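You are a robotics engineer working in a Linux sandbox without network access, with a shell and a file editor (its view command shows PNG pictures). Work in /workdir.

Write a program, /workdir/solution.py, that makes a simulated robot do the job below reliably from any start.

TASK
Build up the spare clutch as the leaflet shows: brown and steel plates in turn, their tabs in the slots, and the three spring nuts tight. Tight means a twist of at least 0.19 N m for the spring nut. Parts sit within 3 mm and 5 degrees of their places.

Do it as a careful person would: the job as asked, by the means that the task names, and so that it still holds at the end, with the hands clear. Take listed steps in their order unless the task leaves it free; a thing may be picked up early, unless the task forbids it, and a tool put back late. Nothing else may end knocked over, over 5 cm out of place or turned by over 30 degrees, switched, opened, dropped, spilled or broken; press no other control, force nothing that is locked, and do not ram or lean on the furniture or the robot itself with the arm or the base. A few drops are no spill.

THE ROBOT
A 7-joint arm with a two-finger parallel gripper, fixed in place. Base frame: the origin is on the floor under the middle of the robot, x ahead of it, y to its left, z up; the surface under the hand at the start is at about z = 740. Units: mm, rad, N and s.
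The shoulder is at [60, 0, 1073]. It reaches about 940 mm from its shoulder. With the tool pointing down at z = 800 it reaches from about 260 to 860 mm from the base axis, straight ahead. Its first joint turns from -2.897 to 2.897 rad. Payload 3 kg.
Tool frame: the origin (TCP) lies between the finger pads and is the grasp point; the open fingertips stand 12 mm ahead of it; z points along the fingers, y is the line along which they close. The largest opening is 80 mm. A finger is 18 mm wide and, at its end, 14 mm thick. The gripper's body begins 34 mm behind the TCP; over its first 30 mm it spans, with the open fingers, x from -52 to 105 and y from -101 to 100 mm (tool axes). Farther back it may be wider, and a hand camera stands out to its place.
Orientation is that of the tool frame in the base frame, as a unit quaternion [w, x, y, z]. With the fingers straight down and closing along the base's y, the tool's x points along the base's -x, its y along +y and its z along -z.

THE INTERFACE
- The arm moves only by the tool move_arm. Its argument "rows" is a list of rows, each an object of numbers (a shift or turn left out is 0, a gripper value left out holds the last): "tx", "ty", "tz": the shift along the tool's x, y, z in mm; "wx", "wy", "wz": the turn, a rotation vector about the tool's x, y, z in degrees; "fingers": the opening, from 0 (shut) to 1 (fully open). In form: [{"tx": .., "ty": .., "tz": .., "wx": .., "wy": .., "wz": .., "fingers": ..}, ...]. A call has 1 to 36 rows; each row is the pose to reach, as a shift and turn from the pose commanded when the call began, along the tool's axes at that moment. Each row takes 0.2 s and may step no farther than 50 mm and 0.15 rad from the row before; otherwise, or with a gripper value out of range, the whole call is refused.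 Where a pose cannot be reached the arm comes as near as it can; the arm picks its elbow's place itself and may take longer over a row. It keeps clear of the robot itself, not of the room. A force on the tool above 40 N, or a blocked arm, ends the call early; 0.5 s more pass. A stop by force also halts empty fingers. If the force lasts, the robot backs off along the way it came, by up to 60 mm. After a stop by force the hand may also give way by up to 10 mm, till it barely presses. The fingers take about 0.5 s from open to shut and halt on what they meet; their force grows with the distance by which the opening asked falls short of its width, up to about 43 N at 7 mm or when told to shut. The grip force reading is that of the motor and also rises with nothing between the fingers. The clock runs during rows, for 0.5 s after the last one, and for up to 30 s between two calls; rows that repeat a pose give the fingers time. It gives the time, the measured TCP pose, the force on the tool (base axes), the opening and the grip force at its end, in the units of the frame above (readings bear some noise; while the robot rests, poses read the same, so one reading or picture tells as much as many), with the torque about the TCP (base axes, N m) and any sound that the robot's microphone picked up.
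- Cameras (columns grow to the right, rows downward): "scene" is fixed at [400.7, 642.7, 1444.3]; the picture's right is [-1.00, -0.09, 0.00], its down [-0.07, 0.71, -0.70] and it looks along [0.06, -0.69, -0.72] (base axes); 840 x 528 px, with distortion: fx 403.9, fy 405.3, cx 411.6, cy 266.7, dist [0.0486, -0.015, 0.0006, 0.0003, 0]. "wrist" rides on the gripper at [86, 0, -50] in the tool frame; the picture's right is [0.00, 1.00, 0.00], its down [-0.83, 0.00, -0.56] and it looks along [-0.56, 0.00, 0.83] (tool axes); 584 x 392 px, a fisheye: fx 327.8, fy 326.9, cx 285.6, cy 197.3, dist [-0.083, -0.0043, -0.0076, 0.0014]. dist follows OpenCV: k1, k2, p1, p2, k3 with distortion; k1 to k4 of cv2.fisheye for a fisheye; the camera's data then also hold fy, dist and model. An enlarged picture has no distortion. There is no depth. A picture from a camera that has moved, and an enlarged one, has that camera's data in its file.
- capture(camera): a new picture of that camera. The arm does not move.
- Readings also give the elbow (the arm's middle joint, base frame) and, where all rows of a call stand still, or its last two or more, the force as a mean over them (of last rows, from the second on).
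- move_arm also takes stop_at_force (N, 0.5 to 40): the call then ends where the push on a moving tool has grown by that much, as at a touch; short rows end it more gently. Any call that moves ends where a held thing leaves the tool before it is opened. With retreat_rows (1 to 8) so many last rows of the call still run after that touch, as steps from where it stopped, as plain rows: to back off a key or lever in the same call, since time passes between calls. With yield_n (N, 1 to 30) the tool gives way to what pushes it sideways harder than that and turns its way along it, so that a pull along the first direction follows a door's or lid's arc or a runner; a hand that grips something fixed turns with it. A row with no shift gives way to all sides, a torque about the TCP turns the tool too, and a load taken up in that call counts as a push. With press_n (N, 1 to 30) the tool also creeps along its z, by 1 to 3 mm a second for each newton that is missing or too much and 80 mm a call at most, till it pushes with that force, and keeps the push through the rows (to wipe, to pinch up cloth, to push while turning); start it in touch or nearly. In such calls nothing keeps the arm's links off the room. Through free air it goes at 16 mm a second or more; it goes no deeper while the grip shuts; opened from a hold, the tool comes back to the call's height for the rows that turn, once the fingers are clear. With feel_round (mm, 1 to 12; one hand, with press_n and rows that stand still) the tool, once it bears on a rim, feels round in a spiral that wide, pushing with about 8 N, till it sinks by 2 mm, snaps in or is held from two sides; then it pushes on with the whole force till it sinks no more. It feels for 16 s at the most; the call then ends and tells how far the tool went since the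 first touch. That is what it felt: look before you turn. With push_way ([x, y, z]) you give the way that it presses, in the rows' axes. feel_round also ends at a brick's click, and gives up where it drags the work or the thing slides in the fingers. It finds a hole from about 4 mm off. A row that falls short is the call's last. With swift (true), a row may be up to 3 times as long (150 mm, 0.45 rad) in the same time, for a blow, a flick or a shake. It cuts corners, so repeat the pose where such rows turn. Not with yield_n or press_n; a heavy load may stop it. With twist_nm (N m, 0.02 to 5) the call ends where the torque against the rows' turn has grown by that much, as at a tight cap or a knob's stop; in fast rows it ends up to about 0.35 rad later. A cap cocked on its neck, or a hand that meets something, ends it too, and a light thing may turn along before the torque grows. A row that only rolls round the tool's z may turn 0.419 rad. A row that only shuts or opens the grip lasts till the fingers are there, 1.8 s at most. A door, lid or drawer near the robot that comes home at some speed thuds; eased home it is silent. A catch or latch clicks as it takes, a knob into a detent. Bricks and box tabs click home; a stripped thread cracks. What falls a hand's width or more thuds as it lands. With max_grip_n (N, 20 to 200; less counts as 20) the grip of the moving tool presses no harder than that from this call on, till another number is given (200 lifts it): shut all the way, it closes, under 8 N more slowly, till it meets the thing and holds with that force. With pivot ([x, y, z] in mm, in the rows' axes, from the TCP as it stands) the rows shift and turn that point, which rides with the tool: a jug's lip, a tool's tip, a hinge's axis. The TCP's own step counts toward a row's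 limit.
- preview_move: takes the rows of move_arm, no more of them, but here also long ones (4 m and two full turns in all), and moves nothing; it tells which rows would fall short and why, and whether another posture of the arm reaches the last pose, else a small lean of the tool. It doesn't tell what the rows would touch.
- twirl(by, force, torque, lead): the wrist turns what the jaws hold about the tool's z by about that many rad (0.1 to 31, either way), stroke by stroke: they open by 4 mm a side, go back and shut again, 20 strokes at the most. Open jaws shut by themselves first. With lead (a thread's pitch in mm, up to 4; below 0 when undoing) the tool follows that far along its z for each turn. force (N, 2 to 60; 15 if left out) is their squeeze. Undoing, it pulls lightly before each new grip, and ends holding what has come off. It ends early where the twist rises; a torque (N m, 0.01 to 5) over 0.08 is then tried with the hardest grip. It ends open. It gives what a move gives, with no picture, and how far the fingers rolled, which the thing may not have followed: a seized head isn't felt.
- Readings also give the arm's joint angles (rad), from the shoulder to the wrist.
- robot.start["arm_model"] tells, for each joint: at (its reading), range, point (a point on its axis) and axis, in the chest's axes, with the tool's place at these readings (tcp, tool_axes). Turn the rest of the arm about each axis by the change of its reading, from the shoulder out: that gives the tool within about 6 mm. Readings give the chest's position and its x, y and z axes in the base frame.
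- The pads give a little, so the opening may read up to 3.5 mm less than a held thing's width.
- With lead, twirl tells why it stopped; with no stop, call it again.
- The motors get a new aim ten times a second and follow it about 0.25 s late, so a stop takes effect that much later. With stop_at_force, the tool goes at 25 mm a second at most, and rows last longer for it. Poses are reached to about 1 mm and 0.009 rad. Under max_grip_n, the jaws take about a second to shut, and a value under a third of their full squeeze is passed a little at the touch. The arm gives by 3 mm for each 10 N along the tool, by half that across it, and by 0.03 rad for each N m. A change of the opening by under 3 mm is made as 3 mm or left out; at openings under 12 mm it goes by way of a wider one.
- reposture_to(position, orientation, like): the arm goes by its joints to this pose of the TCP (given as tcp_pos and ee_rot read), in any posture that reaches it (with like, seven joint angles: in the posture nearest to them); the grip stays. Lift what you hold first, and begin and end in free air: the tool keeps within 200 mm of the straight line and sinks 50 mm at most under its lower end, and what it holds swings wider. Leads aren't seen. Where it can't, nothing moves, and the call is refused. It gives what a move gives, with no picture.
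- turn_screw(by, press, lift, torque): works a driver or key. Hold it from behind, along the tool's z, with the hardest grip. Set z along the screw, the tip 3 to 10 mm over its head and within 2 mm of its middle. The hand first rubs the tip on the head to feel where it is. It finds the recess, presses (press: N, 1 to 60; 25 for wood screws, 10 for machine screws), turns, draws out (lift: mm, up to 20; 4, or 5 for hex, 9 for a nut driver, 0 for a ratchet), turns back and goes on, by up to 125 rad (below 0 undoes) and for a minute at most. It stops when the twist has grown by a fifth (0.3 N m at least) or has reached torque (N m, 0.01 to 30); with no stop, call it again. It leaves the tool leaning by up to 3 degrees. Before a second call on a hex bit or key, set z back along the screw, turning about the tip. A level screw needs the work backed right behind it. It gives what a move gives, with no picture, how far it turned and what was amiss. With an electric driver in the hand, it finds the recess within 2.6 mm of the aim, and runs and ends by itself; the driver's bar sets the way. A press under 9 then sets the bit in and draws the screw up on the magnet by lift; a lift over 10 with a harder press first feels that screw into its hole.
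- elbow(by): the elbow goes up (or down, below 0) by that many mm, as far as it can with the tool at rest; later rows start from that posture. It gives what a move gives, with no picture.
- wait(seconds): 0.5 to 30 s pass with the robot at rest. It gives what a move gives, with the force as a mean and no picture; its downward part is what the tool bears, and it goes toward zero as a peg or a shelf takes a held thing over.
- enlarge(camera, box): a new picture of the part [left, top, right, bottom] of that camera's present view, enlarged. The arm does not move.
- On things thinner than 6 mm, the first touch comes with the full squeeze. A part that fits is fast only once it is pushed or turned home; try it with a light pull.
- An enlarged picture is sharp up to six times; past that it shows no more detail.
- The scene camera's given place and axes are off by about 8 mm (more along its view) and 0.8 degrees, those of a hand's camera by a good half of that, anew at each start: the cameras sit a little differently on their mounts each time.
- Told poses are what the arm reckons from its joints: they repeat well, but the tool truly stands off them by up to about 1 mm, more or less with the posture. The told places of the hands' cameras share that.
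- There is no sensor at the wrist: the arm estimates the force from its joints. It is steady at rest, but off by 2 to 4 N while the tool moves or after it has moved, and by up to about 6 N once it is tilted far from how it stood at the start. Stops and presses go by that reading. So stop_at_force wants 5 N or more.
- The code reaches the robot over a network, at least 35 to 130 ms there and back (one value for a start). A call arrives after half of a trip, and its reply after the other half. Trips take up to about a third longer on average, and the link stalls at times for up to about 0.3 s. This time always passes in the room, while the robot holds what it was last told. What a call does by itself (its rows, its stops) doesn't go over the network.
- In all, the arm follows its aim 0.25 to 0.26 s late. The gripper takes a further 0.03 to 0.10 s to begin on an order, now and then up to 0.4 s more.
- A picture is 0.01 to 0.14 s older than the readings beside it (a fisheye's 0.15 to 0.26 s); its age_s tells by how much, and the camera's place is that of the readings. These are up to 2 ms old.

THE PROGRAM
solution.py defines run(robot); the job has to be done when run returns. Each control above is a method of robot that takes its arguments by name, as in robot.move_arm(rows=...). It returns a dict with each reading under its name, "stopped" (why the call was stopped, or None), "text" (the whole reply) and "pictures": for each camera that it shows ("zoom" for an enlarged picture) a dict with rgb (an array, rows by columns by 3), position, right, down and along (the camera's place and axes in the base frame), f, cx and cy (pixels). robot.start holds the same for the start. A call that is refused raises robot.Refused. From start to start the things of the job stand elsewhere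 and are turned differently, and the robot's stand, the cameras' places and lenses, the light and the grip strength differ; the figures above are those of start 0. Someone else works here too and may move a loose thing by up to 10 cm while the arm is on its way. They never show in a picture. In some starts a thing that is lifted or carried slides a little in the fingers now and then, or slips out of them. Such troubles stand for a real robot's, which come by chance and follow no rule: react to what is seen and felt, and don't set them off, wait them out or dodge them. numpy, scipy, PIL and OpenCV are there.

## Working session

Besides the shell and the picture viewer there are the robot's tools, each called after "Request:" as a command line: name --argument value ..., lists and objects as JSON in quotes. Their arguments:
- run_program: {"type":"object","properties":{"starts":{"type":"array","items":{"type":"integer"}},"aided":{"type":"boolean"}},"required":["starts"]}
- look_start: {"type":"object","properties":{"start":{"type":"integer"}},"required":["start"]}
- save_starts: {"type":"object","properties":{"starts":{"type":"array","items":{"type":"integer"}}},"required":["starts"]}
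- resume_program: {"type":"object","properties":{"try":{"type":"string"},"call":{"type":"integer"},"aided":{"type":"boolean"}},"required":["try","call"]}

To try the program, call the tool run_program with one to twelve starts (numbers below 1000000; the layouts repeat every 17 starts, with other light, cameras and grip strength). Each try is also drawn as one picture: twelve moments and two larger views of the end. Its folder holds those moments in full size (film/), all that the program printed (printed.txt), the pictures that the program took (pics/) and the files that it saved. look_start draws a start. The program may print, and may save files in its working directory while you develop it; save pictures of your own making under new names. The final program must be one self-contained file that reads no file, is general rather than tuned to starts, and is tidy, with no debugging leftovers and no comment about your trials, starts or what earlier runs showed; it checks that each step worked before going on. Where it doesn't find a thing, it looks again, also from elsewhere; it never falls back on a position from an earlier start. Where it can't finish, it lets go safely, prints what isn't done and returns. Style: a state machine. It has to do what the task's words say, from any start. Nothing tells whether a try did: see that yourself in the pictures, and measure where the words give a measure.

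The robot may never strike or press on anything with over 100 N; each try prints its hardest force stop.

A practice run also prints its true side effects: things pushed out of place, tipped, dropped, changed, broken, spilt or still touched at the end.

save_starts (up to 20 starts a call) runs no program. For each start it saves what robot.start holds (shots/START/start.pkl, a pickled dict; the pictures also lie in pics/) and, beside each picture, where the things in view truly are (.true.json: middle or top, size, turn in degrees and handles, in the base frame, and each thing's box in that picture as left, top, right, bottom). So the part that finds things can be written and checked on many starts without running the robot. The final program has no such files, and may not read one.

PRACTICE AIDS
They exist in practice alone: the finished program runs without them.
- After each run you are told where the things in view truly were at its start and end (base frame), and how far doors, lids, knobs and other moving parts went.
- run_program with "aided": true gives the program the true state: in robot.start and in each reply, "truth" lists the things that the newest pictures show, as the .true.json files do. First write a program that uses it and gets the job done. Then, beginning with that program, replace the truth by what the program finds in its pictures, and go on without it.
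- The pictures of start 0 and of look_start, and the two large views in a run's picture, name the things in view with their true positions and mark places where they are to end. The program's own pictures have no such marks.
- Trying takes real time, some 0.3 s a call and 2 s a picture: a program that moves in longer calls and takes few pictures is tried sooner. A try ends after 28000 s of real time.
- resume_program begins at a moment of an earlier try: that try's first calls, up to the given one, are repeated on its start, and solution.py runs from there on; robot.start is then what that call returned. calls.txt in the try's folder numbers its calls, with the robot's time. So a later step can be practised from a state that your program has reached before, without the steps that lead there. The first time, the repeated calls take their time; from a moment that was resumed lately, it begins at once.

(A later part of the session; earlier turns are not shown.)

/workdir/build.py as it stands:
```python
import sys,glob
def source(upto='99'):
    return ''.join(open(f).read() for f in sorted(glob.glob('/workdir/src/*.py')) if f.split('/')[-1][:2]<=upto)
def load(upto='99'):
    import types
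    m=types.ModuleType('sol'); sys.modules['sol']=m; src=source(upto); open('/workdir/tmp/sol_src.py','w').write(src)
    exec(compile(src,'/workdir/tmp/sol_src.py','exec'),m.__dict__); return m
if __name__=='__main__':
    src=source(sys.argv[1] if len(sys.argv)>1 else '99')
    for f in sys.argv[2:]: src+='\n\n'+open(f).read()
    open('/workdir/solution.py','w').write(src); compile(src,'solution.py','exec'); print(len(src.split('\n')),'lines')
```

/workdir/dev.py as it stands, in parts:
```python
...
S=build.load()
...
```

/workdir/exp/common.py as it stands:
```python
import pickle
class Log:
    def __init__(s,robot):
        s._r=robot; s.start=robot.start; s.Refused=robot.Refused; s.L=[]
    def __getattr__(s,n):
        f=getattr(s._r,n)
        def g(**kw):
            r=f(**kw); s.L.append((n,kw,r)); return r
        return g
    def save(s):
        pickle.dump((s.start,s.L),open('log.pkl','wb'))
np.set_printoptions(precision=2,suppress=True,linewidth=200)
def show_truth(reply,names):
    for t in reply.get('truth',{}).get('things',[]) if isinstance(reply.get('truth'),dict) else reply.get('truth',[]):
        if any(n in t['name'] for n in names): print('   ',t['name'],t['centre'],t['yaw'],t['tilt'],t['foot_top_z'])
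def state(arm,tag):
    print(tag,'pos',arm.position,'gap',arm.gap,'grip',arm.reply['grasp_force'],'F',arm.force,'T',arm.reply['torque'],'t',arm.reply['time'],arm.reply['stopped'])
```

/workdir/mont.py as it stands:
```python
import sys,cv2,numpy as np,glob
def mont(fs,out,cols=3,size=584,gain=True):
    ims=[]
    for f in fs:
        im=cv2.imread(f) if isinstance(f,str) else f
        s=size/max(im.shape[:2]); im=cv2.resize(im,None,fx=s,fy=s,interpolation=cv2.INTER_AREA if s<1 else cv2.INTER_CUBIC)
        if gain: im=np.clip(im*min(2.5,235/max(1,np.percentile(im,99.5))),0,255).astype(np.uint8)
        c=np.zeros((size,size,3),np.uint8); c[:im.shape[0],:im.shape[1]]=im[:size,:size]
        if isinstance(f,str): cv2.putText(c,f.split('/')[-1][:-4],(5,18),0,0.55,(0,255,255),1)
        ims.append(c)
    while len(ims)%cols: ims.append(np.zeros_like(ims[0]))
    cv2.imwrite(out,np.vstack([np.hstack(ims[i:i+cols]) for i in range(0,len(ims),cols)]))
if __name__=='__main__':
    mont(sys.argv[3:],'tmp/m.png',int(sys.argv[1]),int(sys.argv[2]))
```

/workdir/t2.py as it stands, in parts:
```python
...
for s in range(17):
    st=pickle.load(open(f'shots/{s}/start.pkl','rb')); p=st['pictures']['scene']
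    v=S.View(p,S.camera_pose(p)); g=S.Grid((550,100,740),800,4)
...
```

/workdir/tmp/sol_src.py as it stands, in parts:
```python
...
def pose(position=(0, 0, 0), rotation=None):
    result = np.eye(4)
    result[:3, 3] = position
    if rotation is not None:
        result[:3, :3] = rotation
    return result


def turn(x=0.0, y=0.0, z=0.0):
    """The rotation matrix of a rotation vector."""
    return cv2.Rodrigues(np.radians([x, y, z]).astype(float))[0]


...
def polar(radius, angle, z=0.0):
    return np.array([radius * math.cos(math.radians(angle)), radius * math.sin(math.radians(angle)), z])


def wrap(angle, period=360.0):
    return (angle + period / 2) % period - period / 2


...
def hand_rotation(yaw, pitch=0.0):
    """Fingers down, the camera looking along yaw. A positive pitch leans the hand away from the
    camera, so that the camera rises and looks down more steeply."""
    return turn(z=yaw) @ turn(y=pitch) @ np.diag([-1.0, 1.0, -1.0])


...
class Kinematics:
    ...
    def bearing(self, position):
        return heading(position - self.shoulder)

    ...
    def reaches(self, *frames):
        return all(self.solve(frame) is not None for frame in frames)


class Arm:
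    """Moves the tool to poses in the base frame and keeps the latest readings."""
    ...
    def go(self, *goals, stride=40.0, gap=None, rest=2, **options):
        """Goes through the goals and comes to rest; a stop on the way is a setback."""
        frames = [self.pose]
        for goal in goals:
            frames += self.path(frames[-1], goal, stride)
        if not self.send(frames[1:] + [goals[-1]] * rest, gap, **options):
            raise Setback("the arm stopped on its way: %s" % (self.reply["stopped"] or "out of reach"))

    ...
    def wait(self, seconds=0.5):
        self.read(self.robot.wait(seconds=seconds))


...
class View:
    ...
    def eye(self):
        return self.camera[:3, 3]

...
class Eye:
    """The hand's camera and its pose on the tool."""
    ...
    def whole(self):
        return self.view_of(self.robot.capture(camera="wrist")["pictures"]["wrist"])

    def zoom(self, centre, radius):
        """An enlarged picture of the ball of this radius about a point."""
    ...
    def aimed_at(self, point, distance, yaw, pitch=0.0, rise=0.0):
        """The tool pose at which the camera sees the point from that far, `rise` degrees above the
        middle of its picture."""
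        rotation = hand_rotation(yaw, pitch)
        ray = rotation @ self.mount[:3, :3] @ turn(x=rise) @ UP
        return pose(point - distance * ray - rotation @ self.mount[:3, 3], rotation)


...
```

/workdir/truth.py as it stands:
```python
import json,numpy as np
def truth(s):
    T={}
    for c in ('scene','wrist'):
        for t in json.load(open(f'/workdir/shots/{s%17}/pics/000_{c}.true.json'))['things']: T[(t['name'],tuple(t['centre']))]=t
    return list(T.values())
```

View /workdir/tmp/m.png

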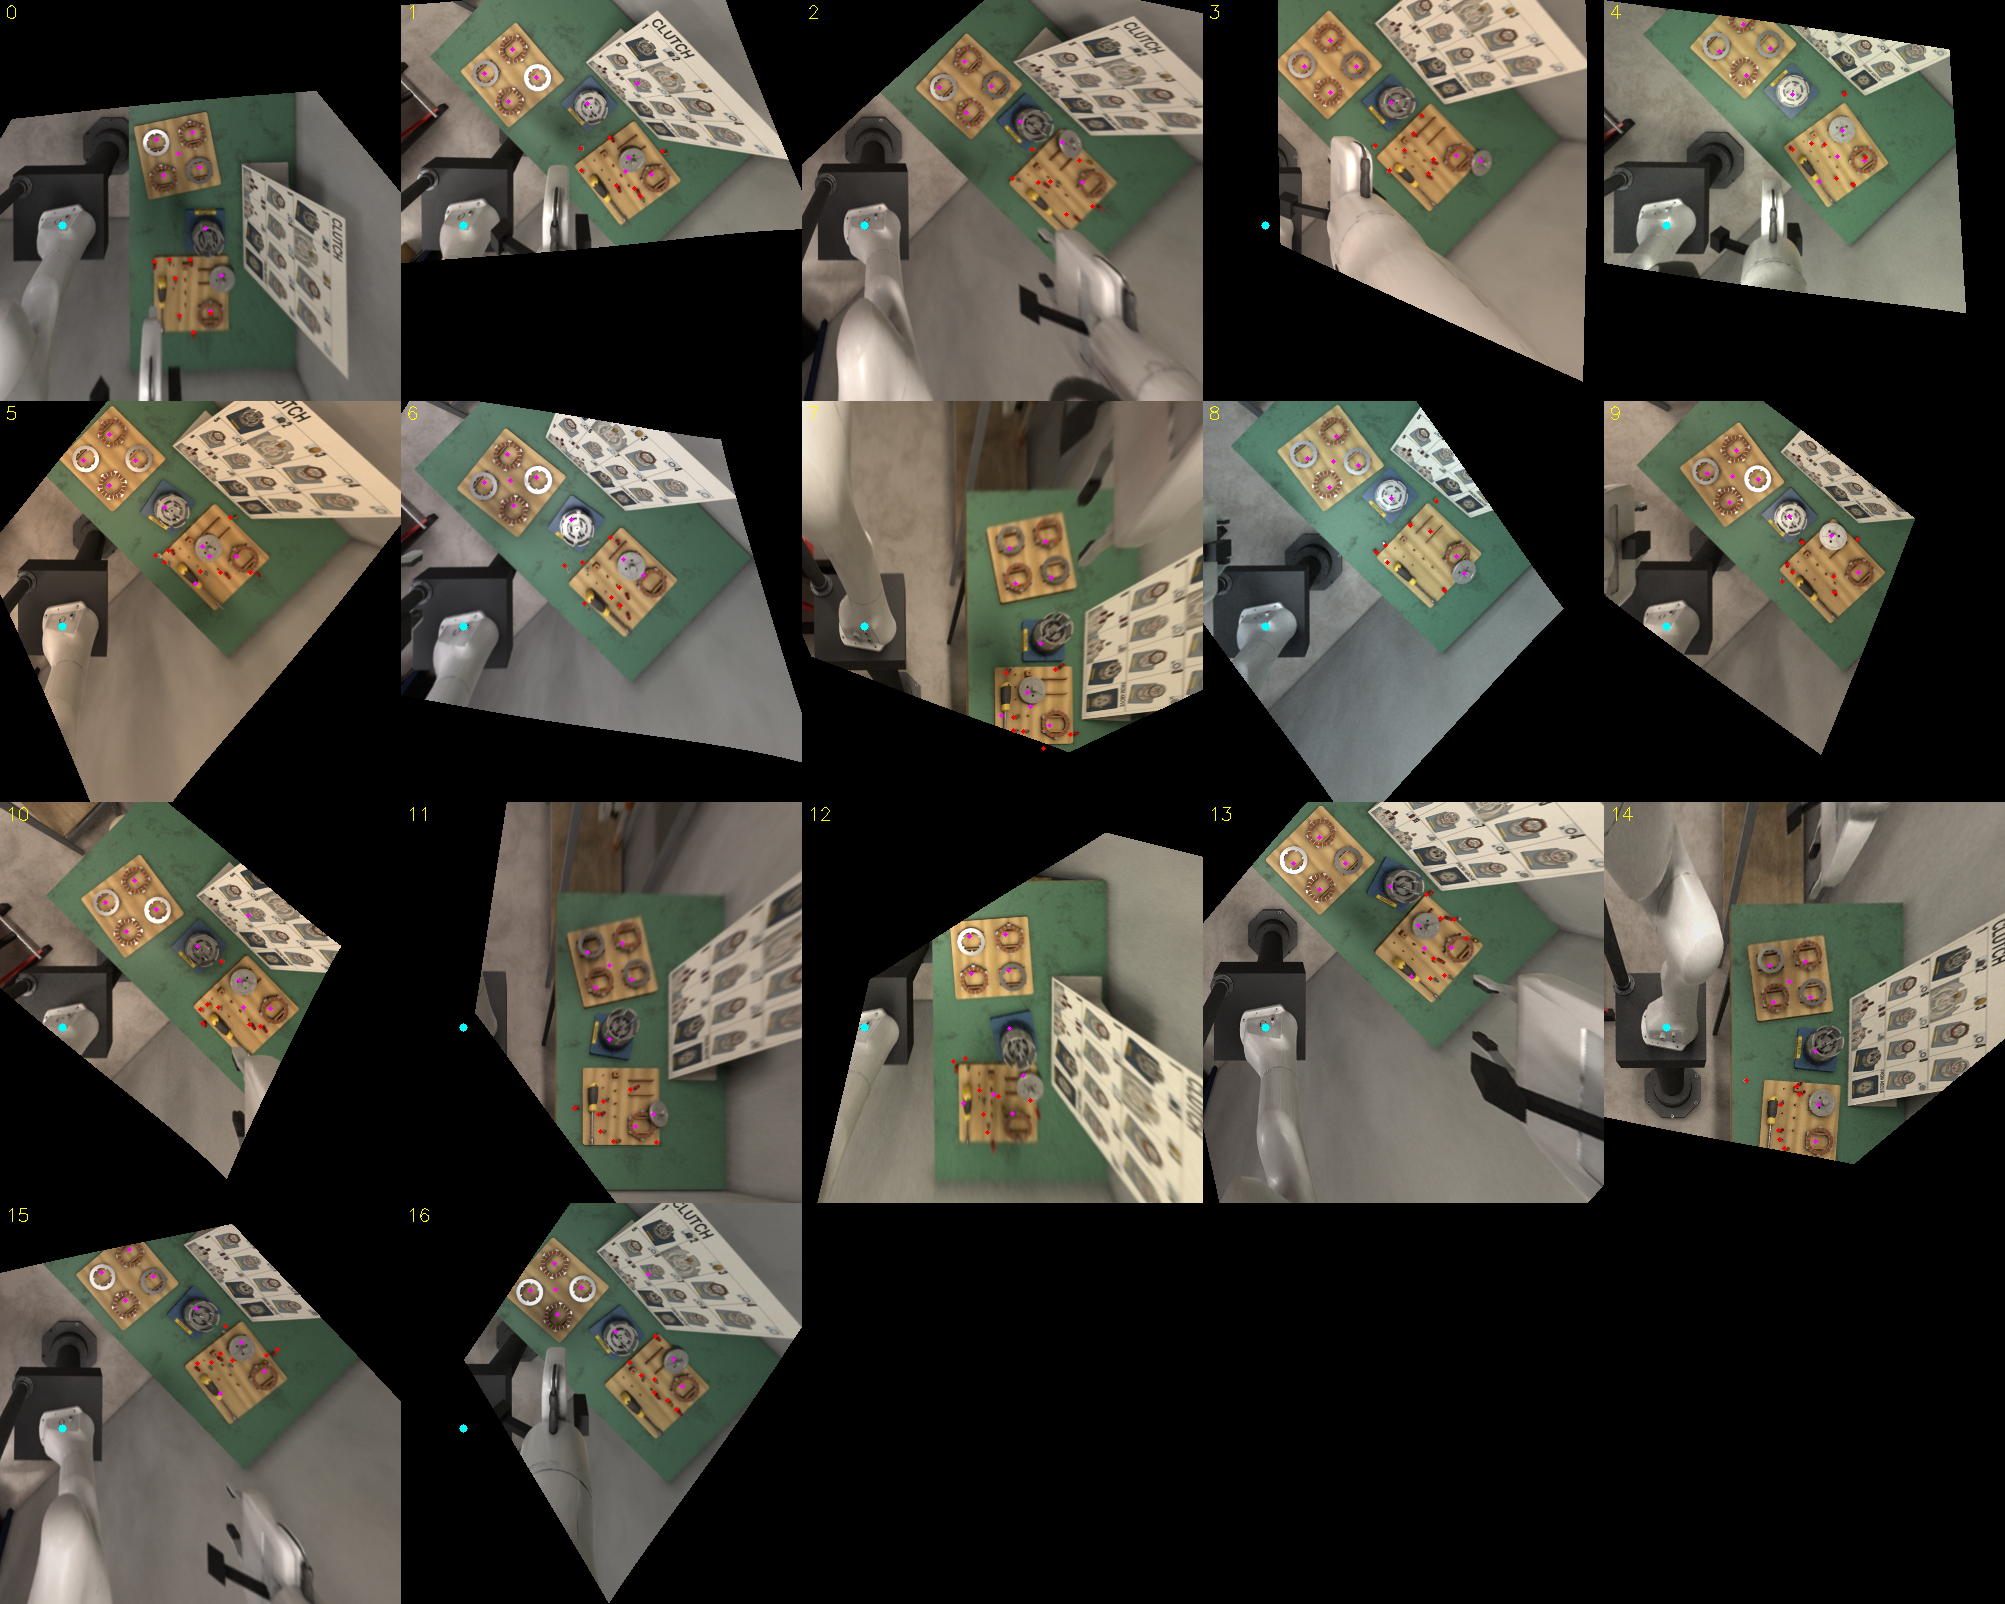

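```bash
cd /workdir; cat > t3.py <<'EOF'
from dev import *
for s in range(17):
    T=truth(s); b=[t for t in T if 'basket' in t['name']][0]
    a=45 if b['centre'][1]>200 else 0
    R=S.turn(z=-a)
    o=[]
    for t in T:
        if any(k in t['name'] for k in('leaflet','board','driver','basket')):
            o.append('%s %s %.0f'%(t['name'].replace('clutch ','').replace('yellow nut ',''),np.round(R@np.array(t['centre']))[:2].astype(int),S.wrap(t['yaw']-a)))
    st=pickle.load(open(f'shots/{s}/start.pkl','rb'))
    print(s,a,'|'.join(o),st['tcp_pos'],len(T))
print([t for t in truth(1) if 'leaflet' in t['name'] or 'driver' in t['name']])
EOF
python3 t3.py
```

```text
0 0 basket [573 -10] -180|plate board [462 289] -79 [376.5, 65.8, 1077.2] 15
1 45 basket [696  -3] -92|spring board [ 610 -303] -97|leaflet [895 -88] -91 [391.9, 369.8, 1000.8] 16
2 45 basket [ 736 -148] -92 [392.5, 237.8, 1078.8] 14
3 45 basket [704  -6] -93 [172.8, 341.6, 1086.3] 14
4 45 basket [729  15] 179|driver [ 559 -307] -98|spring board [ 680 -288] -98 [420.1, 242.8, 1062.2] 16
5 45 basket [624  49] -79|driver [ 497 -252] -90|spring board [ 615 -218] -90 [477.2, 89.0, 1053.9] 16
6 45 basket [610  -3] -81|plate board [548 282] -84 [154.8, 463.9, 1063.7] 15
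7 0 basket [705 -66] -90|driver [ 547 -353] -90|spring board [ 665 -318] -90 [481.4, -147.7, 1078.5] 16
8 45 basket [718   8] -89|plate board [659 276] -98 [84.0, 406.1, 1043.8] 15
9 45 basket [660 -37] -92|plate board [613 238] -98 [143.8, 511.5, 1083.8] 15
10 45 basket [ 612 -151] -89|leaflet [ 844 -209] -90|spring board [ 569 -455] -91 [504.9, 230.6, 1101.3] 16
11 0 basket [583 -45] -99|plate board [582 249] -77 [420.0, 257.1, 1015.2] 15
12 0 basket [581  -3] 12|driver [ 397 -303] -90|spring board [ 515 -268] -90 [426.3, -231.3, 1097.8] 16
13 45 basket [754  46] -73|spring board [ 674 -227] -86|driver [ 559 -269] -86 [384.3, 407.3, 1059.7] 16
14 0 basket [594 -96] -96|plate board [492 184] -83 [373.8, 162.5, 1032.2] 15
15 45 basket [718 -37] -87|driver [ 547 -348] -96 [401.4, 125.3, 1076.0] 15
16 45 basket [ 705 -156] -97|plate board [656 134] -86|leaflet [961 -86] -93 [387.2, 404.3, 993.7] 16
[{'name': 'clutch leaflet', 'centre': [695.0, 571.0, 873.0], 'size': [420.0, 193.0, 265.0], 'yaw': -46.0, 'tilt': 0, 'foot_top_z': [740.0, 1005.0], 'box': [275, 171, 602, 444]}]
```

```bash
cd /workdir; python3 - <<'EOF'
import pickle
from truth import truth
D=[]
for s in range(17):
    st=pickle.load(open(f'shots/{s}/start.pkl','rb'))
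    D.append((st['tcp_pos'],[(t['name'],t['centre'],t['yaw'],t['tilt']) for t in truth(s)]))
open('exp/truths.py','w').write('TRUTHS=%r\ndef my_truth(robot):\n    return min(TRUTHS,key=lambda t:np.linalg.norm(np.array(t[0])-robot.start["tcp_pos"]))[1]\n'%D)
EOF
cat > exp/c1.py <<'EOF'
def run(robot):
    robot=Log(robot); arm=Arm(robot); eye=Eye(robot,arm); T=my_truth(robot)
    try:
        for b in (-25,20,65):
            arm.go(pose(polar(480,b,1060)+(60,0,0),hand_rotation(b,15)),gap=80); arm.wait(0.5); eye.whole()
        c=np.array([t for t in T if 'basket' in t[0]][0][1]); c[2]=795
        b=arm.kinematics.bearing(c)
        for yaw,pitch,dist,rise in ((0,10,220,8),(-70,10,200,8),(0,28,230,8),(70,10,200,8),(0,-15,220,8)):
            G=eye.aimed_at(c,dist,b+yaw,pitch,rise); print(G[:3,3],arm.kinematics.reaches(G))
            if arm.kinematics.reaches(G):
                arm.go(G); arm.wait(0.5); eye.zoom(c,95); 
                if yaw==0 and pitch<0: eye.whole()
    finally:
        robot.save()
EOF
python3 build.py 45 exp/common.py exp/truths.py exp/c1.py
```

```text
767 lines
```

Request:
run_program --starts '[0,1,2,3,4,5,6,7,8]' --aided true

```text
start 0: the program ran to its end; ended at 38 s after 25 calls; force stops 0; side effects: none; picture: runs/015_start0/film.png
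truly, at the start (base frame, mm): clutch basket middle [573.0, -10.0, 785.0], turned -180.0 degrees; brown friction plate middle [405.0, 203.0, 758.0], turned -79.0 degrees; steel clutch plate middle [376.0, 347.0, 758.0], turned -79.0 degrees; brown friction plate middle [520.0, 375.0, 758.0], turned -79.0 degrees; steel clutch plate middle [548.0, 232.0, 758.0], turned -79.0 degrees; brown friction plate middle [590.0, -343.0, 758.0], turned -90.0 degrees; clutch pusher middle [591.0, -349.0, 756.0], turned -95.0 degrees; pressure plate middle [636.0, -199.0, 767.0], turned 97.0 degrees; red clutch spring middle [367.0, -141.0, 758.0], turned 73.0 degrees; red clutch spring middle [513.0, -133.0, 758.0], turned -79.0 degrees; red clutch spring middle [523.0, -428.0, 749.0], turned 24.0 degrees; spring nut middle [428.0, -136.0, 754.0], turned -56.0 degrees; spring nut middle [466.0, -359.0, 754.0], turned 66.0 degrees; spring nut middle [450.0, -210.0, 754.0], turned 104.0 degrees; clutch plate board middle [462.0, 289.0, 748.0], turned -79.0 degrees
truly, at the end (base frame, mm): clutch basket middle [573.0, -10.0, 785.0], turned -180.0 degrees; brown friction plate middle [405.0, 203.0, 758.0], turned -79.0 degrees; steel clutch plate middle [376.0, 347.0, 758.0], turned -79.0 degrees; brown friction plate middle [520.0, 375.0, 758.0], turned -79.0 degrees; steel clutch plate middle [548.0, 232.0, 758.0], turned -79.0 degrees; brown friction plate middle [590.0, -343.0, 758.0], turned -90.0 degrees; clutch pusher middle [591.0, -349.0, 756.0], turned -95.0 degrees; pressure plate middle [636.0, -199.0, 767.0], turned 97.0 degrees; red clutch spring middle [367.0, -141.0, 758.0], turned 73.0 degrees; red clutch spring middle [513.0, -133.0, 758.0], turned -79.0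 degrees; red clutch spring middle [523.0, -428.0, 749.0], turned 24.0 degrees; spring nut middle [428.0, -136.0, 754.0], turned -56.0 degrees; spring nut middle [466.0, -359.0, 754.0], turned 66.0 degrees; spring nut middle [450.0, -210.0, 754.0], turned 104.0 degrees; clutch leaflet middle [822.0, 43.0, 873.0], turned -89.0 degrees; clutch spring board middle [515.0, -268.0, 750.0], turned -90.0 degrees
[588.15 -10.24 940.94] True
[579.75 -29.64 921.74] True
[632.8  -11.11 939.11] True
[580.46   9.38 921.74] True
[525.07  -9.   933.67] True

start 1: the program ran to its end; ended at 35 s after 22 calls; force stops 0; side effects: none; picture: runs/015_start1/film.png
truly, at the start (base frame, mm): clutch basket middle [494.0, 490.0, 785.0], turned -47.0 degrees; brown friction plate middle [180.0, 499.0, 758.0], turned -49.0 degrees; steel clutch plate middle [85.0, 609.0, 758.0], turned -49.0 degrees; brown friction plate middle [195.0, 705.0, 758.0], turned -49.0 degrees; steel clutch plate middle [291.0, 594.0, 758.0], turned -49.0 degrees; brown friction plate middle [751.0, 204.0, 758.0], turned -52.0 degrees; clutch pusher middle [796.0, 298.0, 748.0], turned -71.0 degrees; pressure plate middle [659.0, 275.0, 767.0], turned 107.0 degrees; red clutch spring middle [685.0, 149.0, 758.0], turned 46.0 degrees; red clutch spring middle [585.0, 354.0, 758.0], turned 173.0 degrees; red clutch spring middle [610.0, 160.0, 758.0], turned -5.0 degrees; spring nut middle [470.0, 223.0, 754.0], turned 79.0 degrees; spring nut middle [706.0, 116.0, 754.0], turned 141.0 degrees; spring nut middle [468.0, 310.0, 745.0], turned -97.0 degrees; clutch spring board middle [646.0, 217.0, 750.0], turned -52.0 degrees; clutch leaflet middle [695.0, 571.0, 873.0], turned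 -46.0 degrees
truly, at the end (base frame, mm): clutch basket middle [494.0, 490.0, 785.0], turned -47.0 degrees; brown friction plate middle [180.0, 499.0, 758.0], turned -49.0 degrees; steel clutch plate middle [85.0, 609.0, 758.0], turned -49.0 degrees; brown friction plate middle [195.0, 705.0, 758.0], turned -49.0 degrees; steel clutch plate middle [291.0, 594.0, 758.0], turned -49.0 degrees; brown friction plate middle [751.0, 204.0, 758.0], turned -52.0 degrees; clutch pusher middle [796.0, 298.0, 748.0], turned -71.0 degrees; pressure plate middle [659.0, 275.0, 767.0], turned 107.0 degrees; red clutch spring middle [685.0, 149.0, 758.0], turned 46.0 degrees; red clutch spring middle [585.0, 354.0, 758.0], turned 173.0 degrees; spring nut middle [706.0, 116.0, 754.0], turned 141.0 degrees; spring nut middle [468.0, 310.0, 745.0], turned -97.0 degrees; clutch leaflet middle [695.0, 571.0, 873.0], turned -46.0 degrees; clutch spring board middle [646.0, 217.0, 750.0], turned -52.0 degrees; clutch plate board middle [188.0, 602.0, 748.0], turned -49.0 degrees; yellow nut driver middle [574.0, 116.0, 764.0], turned -52.0 degrees
[503.76 502.09 940.95] True
[513.89 482.95 921.75] True
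[533.38 535.51 939.01] False
[483.29 508.19 921.75] True
[461.89 454.83 933.84] True

start 2: the program ran to its end; ended at 34 s after 22 calls; force stops 0; side effects: none; picture: runs/015_start2/film.png
truly, at the start (base frame, mm): clutch basket middle [625.0, 416.0, 785.0], turned -47.0 degrees; brown friction plate middle [407.0, 453.0, 758.0], turned -43.0 degrees; steel clutch plate middle [301.0, 552.0, 758.0], turned -43.0 degrees; brown friction plate middle [401.0, 659.0, 758.0], turned -43.0 degrees; steel clutch plate middle [507.0, 559.0, 758.0], turned -43.0 degrees; brown friction plate middle [872.0, 175.0, 758.0], turned -45.0 degrees; clutch pusher middle [861.0, 260.0, 756.0], turned -25.0 degrees; pressure plate middle [791.0, 333.0, 765.0], turned -32.0 degrees; red clutch spring middle [910.0, 78.0, 747.0], turned 49.0 degrees; red clutch spring middle [809.0, 44.0, 758.0], turned -60.0 degrees; red clutch spring middle [694.0, 172.0, 758.0], turned -108.0 degrees; spring nut middle [745.0, 179.0, 754.0], turned -163.0 degrees; spring nut middle [590.0, 189.0, 754.0], turned 110.0 degrees; spring nut middle [670.0, 304.0, 745.0], turned 83.0 degrees
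truly, at the end (base frame, mm): clutch basket middle [625.0, 416.0, 785.0], turned -47.0 degrees; brown friction plate middle [407.0, 453.0, 758.0], turned -43.0 degrees; steel clutch plate middle [301.0, 552.0, 758.0], turned -43.0 degrees; brown friction plate middle [401.0, 659.0, 758.0], turned -43.0 degrees; steel clutch plate middle [507.0, 559.0, 758.0], turned -43.0 degrees; brown friction plate middle [872.0, 175.0, 758.0], turned -45.0 degrees; clutch pusher middle [861.0, 260.0, 756.0], turned -25.0 degrees; pressure plate middle [791.0, 333.0, 765.0], turned -32.0 degrees; red clutch spring middle [910.0, 78.0, 747.0], turned 49.0 degrees; red clutch spring middle [809.0, 44.0, 758.0], turned -60.0 degrees; red clutch spring middle [694.0, 172.0, 758.0], turned -108.0 degrees; spring nut middle [745.0, 179.0, 754.0], turned -163.0 degrees; spring nut middle [590.0, 189.0, 754.0], turned 110.0 degrees; spring nut middle [670.0, 304.0, 745.0], turned 83.0 degrees; clutch leaflet middle [800.0, 573.0, 873.0], turned -44.0 degrees; clutch plate board middle [404.0, 556.0, 748.0], turned -43.0 degrees
[635.76 425.4  941.17] True
[642.18 405.96 921.98] True
[671.8  451.95 939.62] False
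[618.29 434.73 921.98] True
[584.94 387.98 933.5 ] True

start 3: the program ran to its end; ended at 34 s after 22 calls; force stops 0; side effects: none; picture: runs/015_start3/film.png
truly, at the start (base frame, mm): clutch basket middle [502.0, 494.0, 785.0], turned -48.0 degrees; brown friction plate middle [259.0, 534.0, 758.0], turned -45.0 degrees; steel clutch plate middle [156.0, 637.0, 758.0], turned -45.0 degrees; brown friction plate middle [260.0, 740.0, 758.0], turned -45.0 degrees; steel clutch plate middle [363.0, 636.0, 758.0], turned -45.0 degrees; brown friction plate middle [765.0, 281.0, 759.0], turned -45.0 degrees; clutch pusher middle [441.0, 320.0, 747.0], turned 31.0 degrees; pressure plate middle [861.0, 260.0, 760.0], turned 133.0 degrees; red clutch spring middle [651.0, 209.0, 758.0], turned -115.0 degrees; red clutch spring middle [593.0, 368.0, 758.0], turned -166.0 degrees; red clutch spring middle [671.0, 264.0, 758.0], turned 122.0 degrees; spring nut middle [557.0, 301.0, 754.0], turned -137.0 degrees; spring nut middle [495.0, 220.0, 749.0], turned 123.0 degrees; spring nut middle [622.0, 440.0, 754.0], turned -17.0 degrees
truly, at the end (base frame, mm): clutch basket middle [502.0, 494.0, 785.0], turned -48.0 degrees; brown friction plate middle [259.0, 534.0, 758.0], turned -45.0 degrees; steel clutch plate middle [156.0, 637.0, 758.0], turned -45.0 degrees; brown friction plate middle [260.0, 740.0, 758.0], turned -45.0 degrees; steel clutch plate middle [363.0, 636.0, 758.0], turned -45.0 degrees; brown friction plate middle [765.0, 281.0, 759.0], turned -45.0 degrees; clutch pusher middle [441.0, 320.0, 747.0], turned 31.0 degrees; pressure plate middle [861.0, 260.0, 760.0], turned 133.0 degrees; red clutch spring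 middle [651.0, 209.0, 758.0], turned -115.0 degrees; red clutch spring middle [593.0, 368.0, 758.0], turned -166.0 degrees; red clutch spring middle [671.0, 264.0, 758.0], turned 122.0 degrees; spring nut middle [557.0, 301.0, 754.0], turned -137.0 degrees; spring nut middle [495.0, 220.0, 749.0], turned 123.0 degrees; spring nut middle [622.0, 440.0, 754.0], turned -17.0 degrees; clutch spring board middle [660.0, 281.0, 750.0], turned -45.0 degrees; clutch leaflet middle [653.0, 708.0, 873.0], turned -48.0 degrees
[512.48 502.82 941.12] True
[519.1  485.14 921.92] True
[542.36 536.18 939.77] False
[494.6  511.78 921.92] True
[470.47 455.84 933.16] True

start 4: the program ran to its end; ended at 34 s after 22 calls; force stops 0; side effects: none; picture: runs/015_start4/film.png
truly, at the start (base frame, mm): clutch basket middle [505.0, 526.0, 785.0], turned -136.0 degrees; brown friction plate middle [318.0, 600.0, 758.0], turned -42.0 degrees; steel clutch plate middle [210.0, 698.0, 758.0], turned -42.0 degrees; brown friction plate middle [308.0, 806.0, 758.0], turned -42.0 degrees; steel clutch plate middle [416.0, 708.0, 758.0], turned -42.0 degrees; brown friction plate middle [790.0, 262.0, 758.0], turned -53.0 degrees; clutch pusher middle [794.0, 274.0, 756.0], turned -111.0 degrees; pressure plate middle [702.0, 380.0, 767.0], turned -53.0 degrees; red clutch spring middle [749.0, 164.0, 758.0], turned -94.0 degrees; red clutch spring middle [503.0, 306.0, 758.0], turned 165.0 degrees; red clutch spring middle [712.0, 525.0, 749.0], turned -54.0 degrees; spring nut middle [681.0, 191.0, 754.0], turned -58.0 degrees; spring nut middle [581.0, 328.0, 754.0], turned -33.0 degrees; spring nut middle [631.0, 326.0, 754.0], turned -2.0 degrees; yellow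 nut driver middle [612.0, 178.0, 764.0], turned -53.0 degrees; clutch spring board middle [685.0, 277.0, 750.0], turned -53.0 degrees
truly, at the end (base frame, mm): clutch basket middle [505.0, 526.0, 785.0], turned -136.0 degrees; brown friction plate middle [318.0, 600.0, 758.0], turned -42.0 degrees; steel clutch plate middle [210.0, 698.0, 758.0], turned -42.0 degrees; brown friction plate middle [308.0, 806.0, 758.0], turned -42.0 degrees; steel clutch plate middle [416.0, 708.0, 758.0], turned -42.0 degrees; brown friction plate middle [790.0, 262.0, 758.0], turned -53.0 degrees; clutch pusher middle [794.0, 274.0, 756.0], turned -111.0 degrees; pressure plate middle [702.0, 380.0, 767.0], turned -53.0 degrees; red clutch spring middle [749.0, 164.0, 758.0], turned -94.0 degrees; red clutch spring middle [503.0, 306.0, 758.0], turned 165.0 degrees; red clutch spring middle [712.0, 525.0, 749.0], turned -54.0 degrees; spring nut middle [681.0, 191.0, 754.0], turned -58.0 degrees; spring nut middle [581.0, 328.0, 754.0], turned -33.0 degrees; spring nut middle [631.0, 326.0, 754.0], turned -2.0 degrees; clutch plate board middle [313.0, 703.0, 748.0], turned -42.0 degrees; clutch leaflet middle [706.0, 726.0, 873.0], turned -42.0 degrees
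[513.23 538.45 940.84] True
[524.72 520.6  921.63] True
[542.08 572.54 939.12] False
[493.36 542.82 921.63] True
[472.51 490.34 933.43] True

start 5: the program crashed; ended at 3 s after 1 calls; force stops 0; side effects: none; picture: runs/015_start5/film.png
truly, at the start (base frame, mm): clutch basket middle [407.0, 476.0, 785.0], turned -34.0 degrees; brown friction plate middle [188.0, 564.0, 758.0], turned -45.0 degrees; steel clutch plate middle [85.0, 667.0, 758.0], turned -45.0 degrees; brown friction plate middle [188.0, 770.0, 758.0], turned -45.0 degrees; steel clutch plate middle [292.0, 667.0, 758.0], turned -45.0 degrees; brown friction plate middle [695.0, 281.0, 758.0], turned -45.0 degrees; clutch pusher middle [672.0, 437.0, 748.0], turned 126.0 degrees; pressure plate middle [558.0, 323.0, 768.0], turned -99.0 degrees; red clutch spring middle [422.0, 305.0, 758.0], turned -35.0 degrees; red clutch spring middle [752.0, 217.0, 749.0], turned 163.0 degrees; red clutch spring middle [631.0, 216.0, 758.0], turned 74.0 degrees; spring nut middle [373.0, 284.0, 749.0], turned -173.0 degrees; spring nut middle [408.0, 257.0, 754.0], turned 78.0 degrees; spring nut middle [552.0, 220.0, 754.0], turned 126.0 degrees; yellow nut driver middle [530.0, 173.0, 764.0], turned -45.0 degrees; clutch spring board middle [589.0, 281.0, 750.0], turned -45.0 degrees
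truly, at the end (base frame, mm): clutch basket middle [407.0, 476.0, 785.0], turned -34.0 degrees; brown friction plate middle [188.0, 564.0, 758.0], turned -45.0 degrees; steel clutch plate middle [85.0, 667.0, 758.0], turned -45.0 degrees; brown friction plate middle [188.0, 770.0, 758.0], turned -45.0 degrees; steel clutch plate middle [292.0, 667.0, 758.0], turned -45.0 degrees; brown friction plate middle [695.0, 281.0, 758.0], turned -45.0 degrees; clutch pusher middle [672.0, 437.0, 748.0], turned 126.0 degrees; pressure plate middle [558.0, 323.0, 768.0], turned -99.0 degrees; red clutch spring middle [422.0, 305.0, 758.0], turned -35.0 degrees; red clutch spring middle [752.0, 217.0, 749.0], turned 163.0 degrees; red clutch spring middle [631.0, 216.0, 758.0], turned 74.0 degrees; spring nut middle [373.0, 284.0, 749.0], turned -173.0 degrees; spring nut middle [408.0, 257.0, 754.0], turned 78.0 degrees; spring nut middle [552.0, 220.0, 754.0], turned 126.0 degrees; yellow nut driver middle [530.0, 173.0, 764.0], turned -45.0 degrees
Traceback (most recent call last):
  File "solution.py", line 757, in run
    arm.go(pose(polar(480,b,1060)+(60,0,0),hand_rotation(b,15)),gap=80); arm.wait(0.5); eye.whole()
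    ~~~~~~^^^^^^^^^^^^^^^^^^^^^^^^^^^^^^^^^^^^^^^^^^^^^^^^^^^^^^^^^^^^^
  File "solution.py", line 212, in go
    raise Setback("the arm stopped on its way: %s" % (self.reply["stopped"] or "out of reach"))
<run_path>.Setback: the arm stopped on its way: stopped in row 9: the arm was blocked (hand on something outside); the commanded pose is now the measured one

start 6: the program ran to its end; ended at 39 s after 25 calls; force stops 0; side effects: none; picture: runs/015_start6/film.png
truly, at the start (base frame, mm): clutch basket middle [433.0, 429.0, 785.0], turned -36.0 degrees; brown friction plate middle [198.0, 484.0, 758.0], turned -39.0 degrees; steel clutch plate middle [85.0, 576.0, 758.0], turned -39.0 degrees; brown friction plate middle [177.0, 689.0, 758.0], turned -39.0 degrees; steel clutch plate middle [290.0, 597.0, 758.0], turned -39.0 degrees; brown friction plate middle [719.0, 204.0, 759.0], turned -45.0 degrees; clutch pusher middle [592.0, 117.0, 756.0], turned 5.0 degrees; pressure plate middle [638.0, 271.0, 768.0], turned 115.0 degrees; red clutch spring middle [626.0, 84.0, 758.0], turned -135.0 degrees; red clutch spring middle [589.0, 359.0, 758.0], turned -11.0 degrees; red clutch spring middle [624.0, 157.0, 758.0], turned -44.0 degrees; spring nut middle [475.0, 256.0, 754.0], turned -49.0 degrees; spring nut middle [405.0, 247.0, 745.0], turned -142.0 degrees; spring nut middle [482.0, 95.0, 745.0], turned -35.0 degrees; clutch plate board middle [188.0, 587.0, 748.0], turned -39.0 degrees
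truly, at the end (base frame, mm): clutch basket middle [433.0, 429.0, 785.0], turned -36.0 degrees; brown friction plate middle [198.0, 484.0, 758.0], turned -39.0 degrees; steel clutch plate middle [85.0, 576.0, 758.0], turned -39.0 degrees; brown friction plate middle [177.0, 689.0, 758.0], turned -39.0 degrees; steel clutch plate middle [290.0, 597.0, 758.0], turned -39.0 degrees; brown friction plate middle [719.0, 204.0, 759.0], turned -45.0 degrees; clutch pusher middle [592.0, 117.0, 756.0], turned 5.0 degrees; pressure plate middle [638.0, 271.0, 768.0], turned 115.0 degrees; red clutch spring middle [626.0, 84.0, 758.0], turned -135.0 degrees; red clutch spring middle [589.0, 359.0, 758.0], turned -11.0 degrees; red clutch spring middle [624.0, 157.0, 758.0], turned -44.0 degrees; spring nut middle [475.0, 256.0, 754.0], turned -49.0 degrees; spring nut middle [405.0, 247.0, 745.0], turned -142.0 degrees; clutch leaflet middle [537.0, 688.0, 873.0], turned -43.0 degrees; clutch spring board middle [612.0, 203.0, 750.0], turned -44.0 degrees; clutch plate board middle [188.0, 587.0, 748.0], turned -39.0 degrees
[442.81 440.65 940.92] True
[452.53 421.74 921.72] True
[472.09 474.35 939.06] True
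[422.7  447.12 921.72] True
[401.42 393.03 933.68] True

start 7: the program ran to its end; ended at 35 s after 22 calls; force stops 0; side effects: none; picture: runs/015_start7/film.png
truly, at the start (base frame, mm): clutch basket middle [705.0, -66.0, 785.0], turned -90.0 degrees; brown friction plate middle [605.0, 172.0, 758.0], turned -80.0 degrees; steel clutch plate middle [578.0, 315.0, 758.0], turned -80.0 degrees; brown friction plate middle [722.0, 342.0, 758.0], turned -80.0 degrees; steel clutch plate middle [748.0, 198.0, 758.0], turned -80.0 degrees; brown friction plate middle [740.0, -393.0, 758.0], turned -90.0 degrees; clutch pusher middle [595.0, -362.0, 756.0], turned 179.0 degrees; pressure plate middle [651.0, -263.0, 768.0], turned -179.0 degrees; red clutch spring middle [716.0, -488.0, 747.0], turned -179.0 degrees; red clutch spring middle [763.0, -172.0, 758.0], turned -120.0 degrees; red clutch spring middle [823.0, -429.0, 749.0], turned -73.0 degrees; spring nut middle [568.0, -184.0, 754.0], turned 49.0 degrees; spring nut middle [634.0, -419.0, 754.0], turned -31.0 degrees; spring nut middle [594.0, -416.0, 754.0], turned -161.0 degrees; yellow nut driver middle [547.0, -353.0, 764.0], turned -90.0 degrees; clutch spring board middle [665.0, -318.0, 750.0], turned -90.0 degrees
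truly, at the end (base frame, mm): clutch basket middle [705.0, -66.0, 785.0], turned -90.0 degrees; brown friction plate middle [605.0, 172.0, 758.0], turned -80.0 degrees; steel clutch plate middle [578.0, 315.0, 758.0], turned -80.0 degrees; brown friction plate middle [722.0, 342.0, 758.0], turned -80.0 degrees; steel clutch plate middle [748.0, 198.0, 758.0], turned -80.0 degrees; brown friction plate middle [740.0, -393.0, 758.0], turned -90.0 degrees; clutch pusher middle [595.0, -362.0, 756.0], turned 179.0 degrees; pressure plate middle [651.0, -263.0, 768.0], turned -179.0 degrees; red clutch spring middle [716.0, -488.0, 747.0], turned -179.0 degrees; red clutch spring middle [763.0, -172.0, 758.0], turned -120.0 degrees; red clutch spring middle [823.0, -429.0, 749.0], turned -73.0 degrees; spring nut middle [568.0, -184.0, 754.0], turned 49.0 degrees; spring nut middle [634.0, -419.0, 754.0], turned -31.0 degrees; spring nut middle [594.0, -416.0, 754.0], turned -161.0 degrees; clutch spring board middle [665.0, -318.0, 750.0], turned -90.0 degrees; clutch leaflet middle [960.0, -169.0, 873.0], turned -93.0 degrees
[719.06 -66.24 940.93] True
[710.95 -84.73 921.73] True
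[763.53 -70.79 939.45] False
[712.48 -47.82 921.73] True
[656.4  -59.81 933.17] True

start 8: the program ran to its end; ended at 36 s after 22 calls; force stops 0; side effects: none; picture: runs/015_start8/film.png
truly, at the start (base frame, mm): clutch basket middle [502.0, 514.0, 785.0], turned -44.0 degrees; brown friction plate middle [257.0, 558.0, 758.0], turned -53.0 degrees; steel clutch plate middle [169.0, 674.0, 758.0], turned -53.0 degrees; brown friction plate middle [285.0, 763.0, 758.0], turned -53.0 degrees; steel clutch plate middle [373.0, 647.0, 758.0], turned -53.0 degrees; brown friction plate middle [765.0, 280.0, 766.0], turned -43.0 degrees; clutch pusher middle [683.0, 500.0, 747.0], turned -39.0 degrees; pressure plate middle [797.0, 212.0, 761.0], turned -153.0 degrees; red clutch spring middle [715.0, 144.0, 758.0], turned -140.0 degrees; red clutch spring middle [579.0, 407.0, 758.0], turned -81.0 degrees; red clutch spring middle [445.0, 296.0, 747.0], turned -134.0 degrees; spring nut middle [488.0, 258.0, 754.0], turned -72.0 degrees; spring nut middle [479.0, 327.0, 747.0], turned 36.0 degrees; spring nut middle [659.0, 380.0, 754.0], turned 106.0 degrees; clutch plate board middle [271.0, 661.0, 748.0], turned -53.0 degrees
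truly, at the end (base frame, mm): clutch basket middle [502.0, 514.0, 785.0], turned -44.0 degrees; brown friction plate middle [257.0, 558.0, 758.0], turned -53.0 degrees; steel clutch plate middle [169.0, 674.0, 758.0], turned -53.0 degrees; brown friction plate middle [285.0, 763.0, 758.0], turned -53.0 degrees; steel clutch plate middle [373.0, 647.0, 758.0], turned -53.0 degrees; brown friction plate middle [765.0, 280.0, 766.0], turned -43.0 degrees; clutch pusher middle [683.0, 500.0, 747.0], turned -39.0 degrees; pressure plate middle [797.0, 212.0, 761.0], turned -153.0 degrees; red clutch spring middle [715.0, 144.0, 758.0], turned -140.0 degrees; red clutch spring middle [579.0, 407.0, 758.0], turned -81.0 degrees; red clutch spring middle [445.0, 296.0, 747.0], turned -134.0 degrees; spring nut middle [488.0, 258.0, 754.0], turned -72.0 degrees; spring nut middle [479.0, 327.0, 747.0], turned 36.0 degrees; spring nut middle [659.0, 380.0, 754.0], turned 106.0 degrees; clutch leaflet middle [725.0, 635.0, 873.0], turned -40.0 degrees; clutch plate board middle [271.0, 661.0, 748.0], turned -53.0 degrees
[512.66 525.03 941.04] True
[521.22 505.78 921.82] True
[541.8  558.93 939.15] False
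[492.56 532.65 921.82] True
[471.49 477.15 933.83] True
```

```bash
cd /workdir; ls runs/015_start1/pics | grep png | tr '\n' ' '; python3 - <<'EOF'
from mont import *
fs=[]
for s in (0,2,7,8):
    f=sorted(glob.glob(f'runs/015_start{s}/pics/*wrist.png')); fs+=f[1:5]
ims=[]
for f in fs:
    im=cv2.imread(f); im=np.clip(im*min(2.5,235/np.percentile(im,99.5)),0,255).astype(np.uint8); ims.append(cv2.resize(im,None,fx=0.82,fy=0.82,interpolation=cv2.INTER_AREA))
cv2.imwrite('tmp/m.png',np.vstack([np.hstack(ims[i:i+4]) for i in range(0,16,4)]))
EOF
```

```text
000_scene.png 000_wrist.png 004_wrist.png 007_wrist.png 011_wrist.png 014_zoom.png 018_zoom.png 022_zoom.png 026_zoom.png 027_wrist.png 
```

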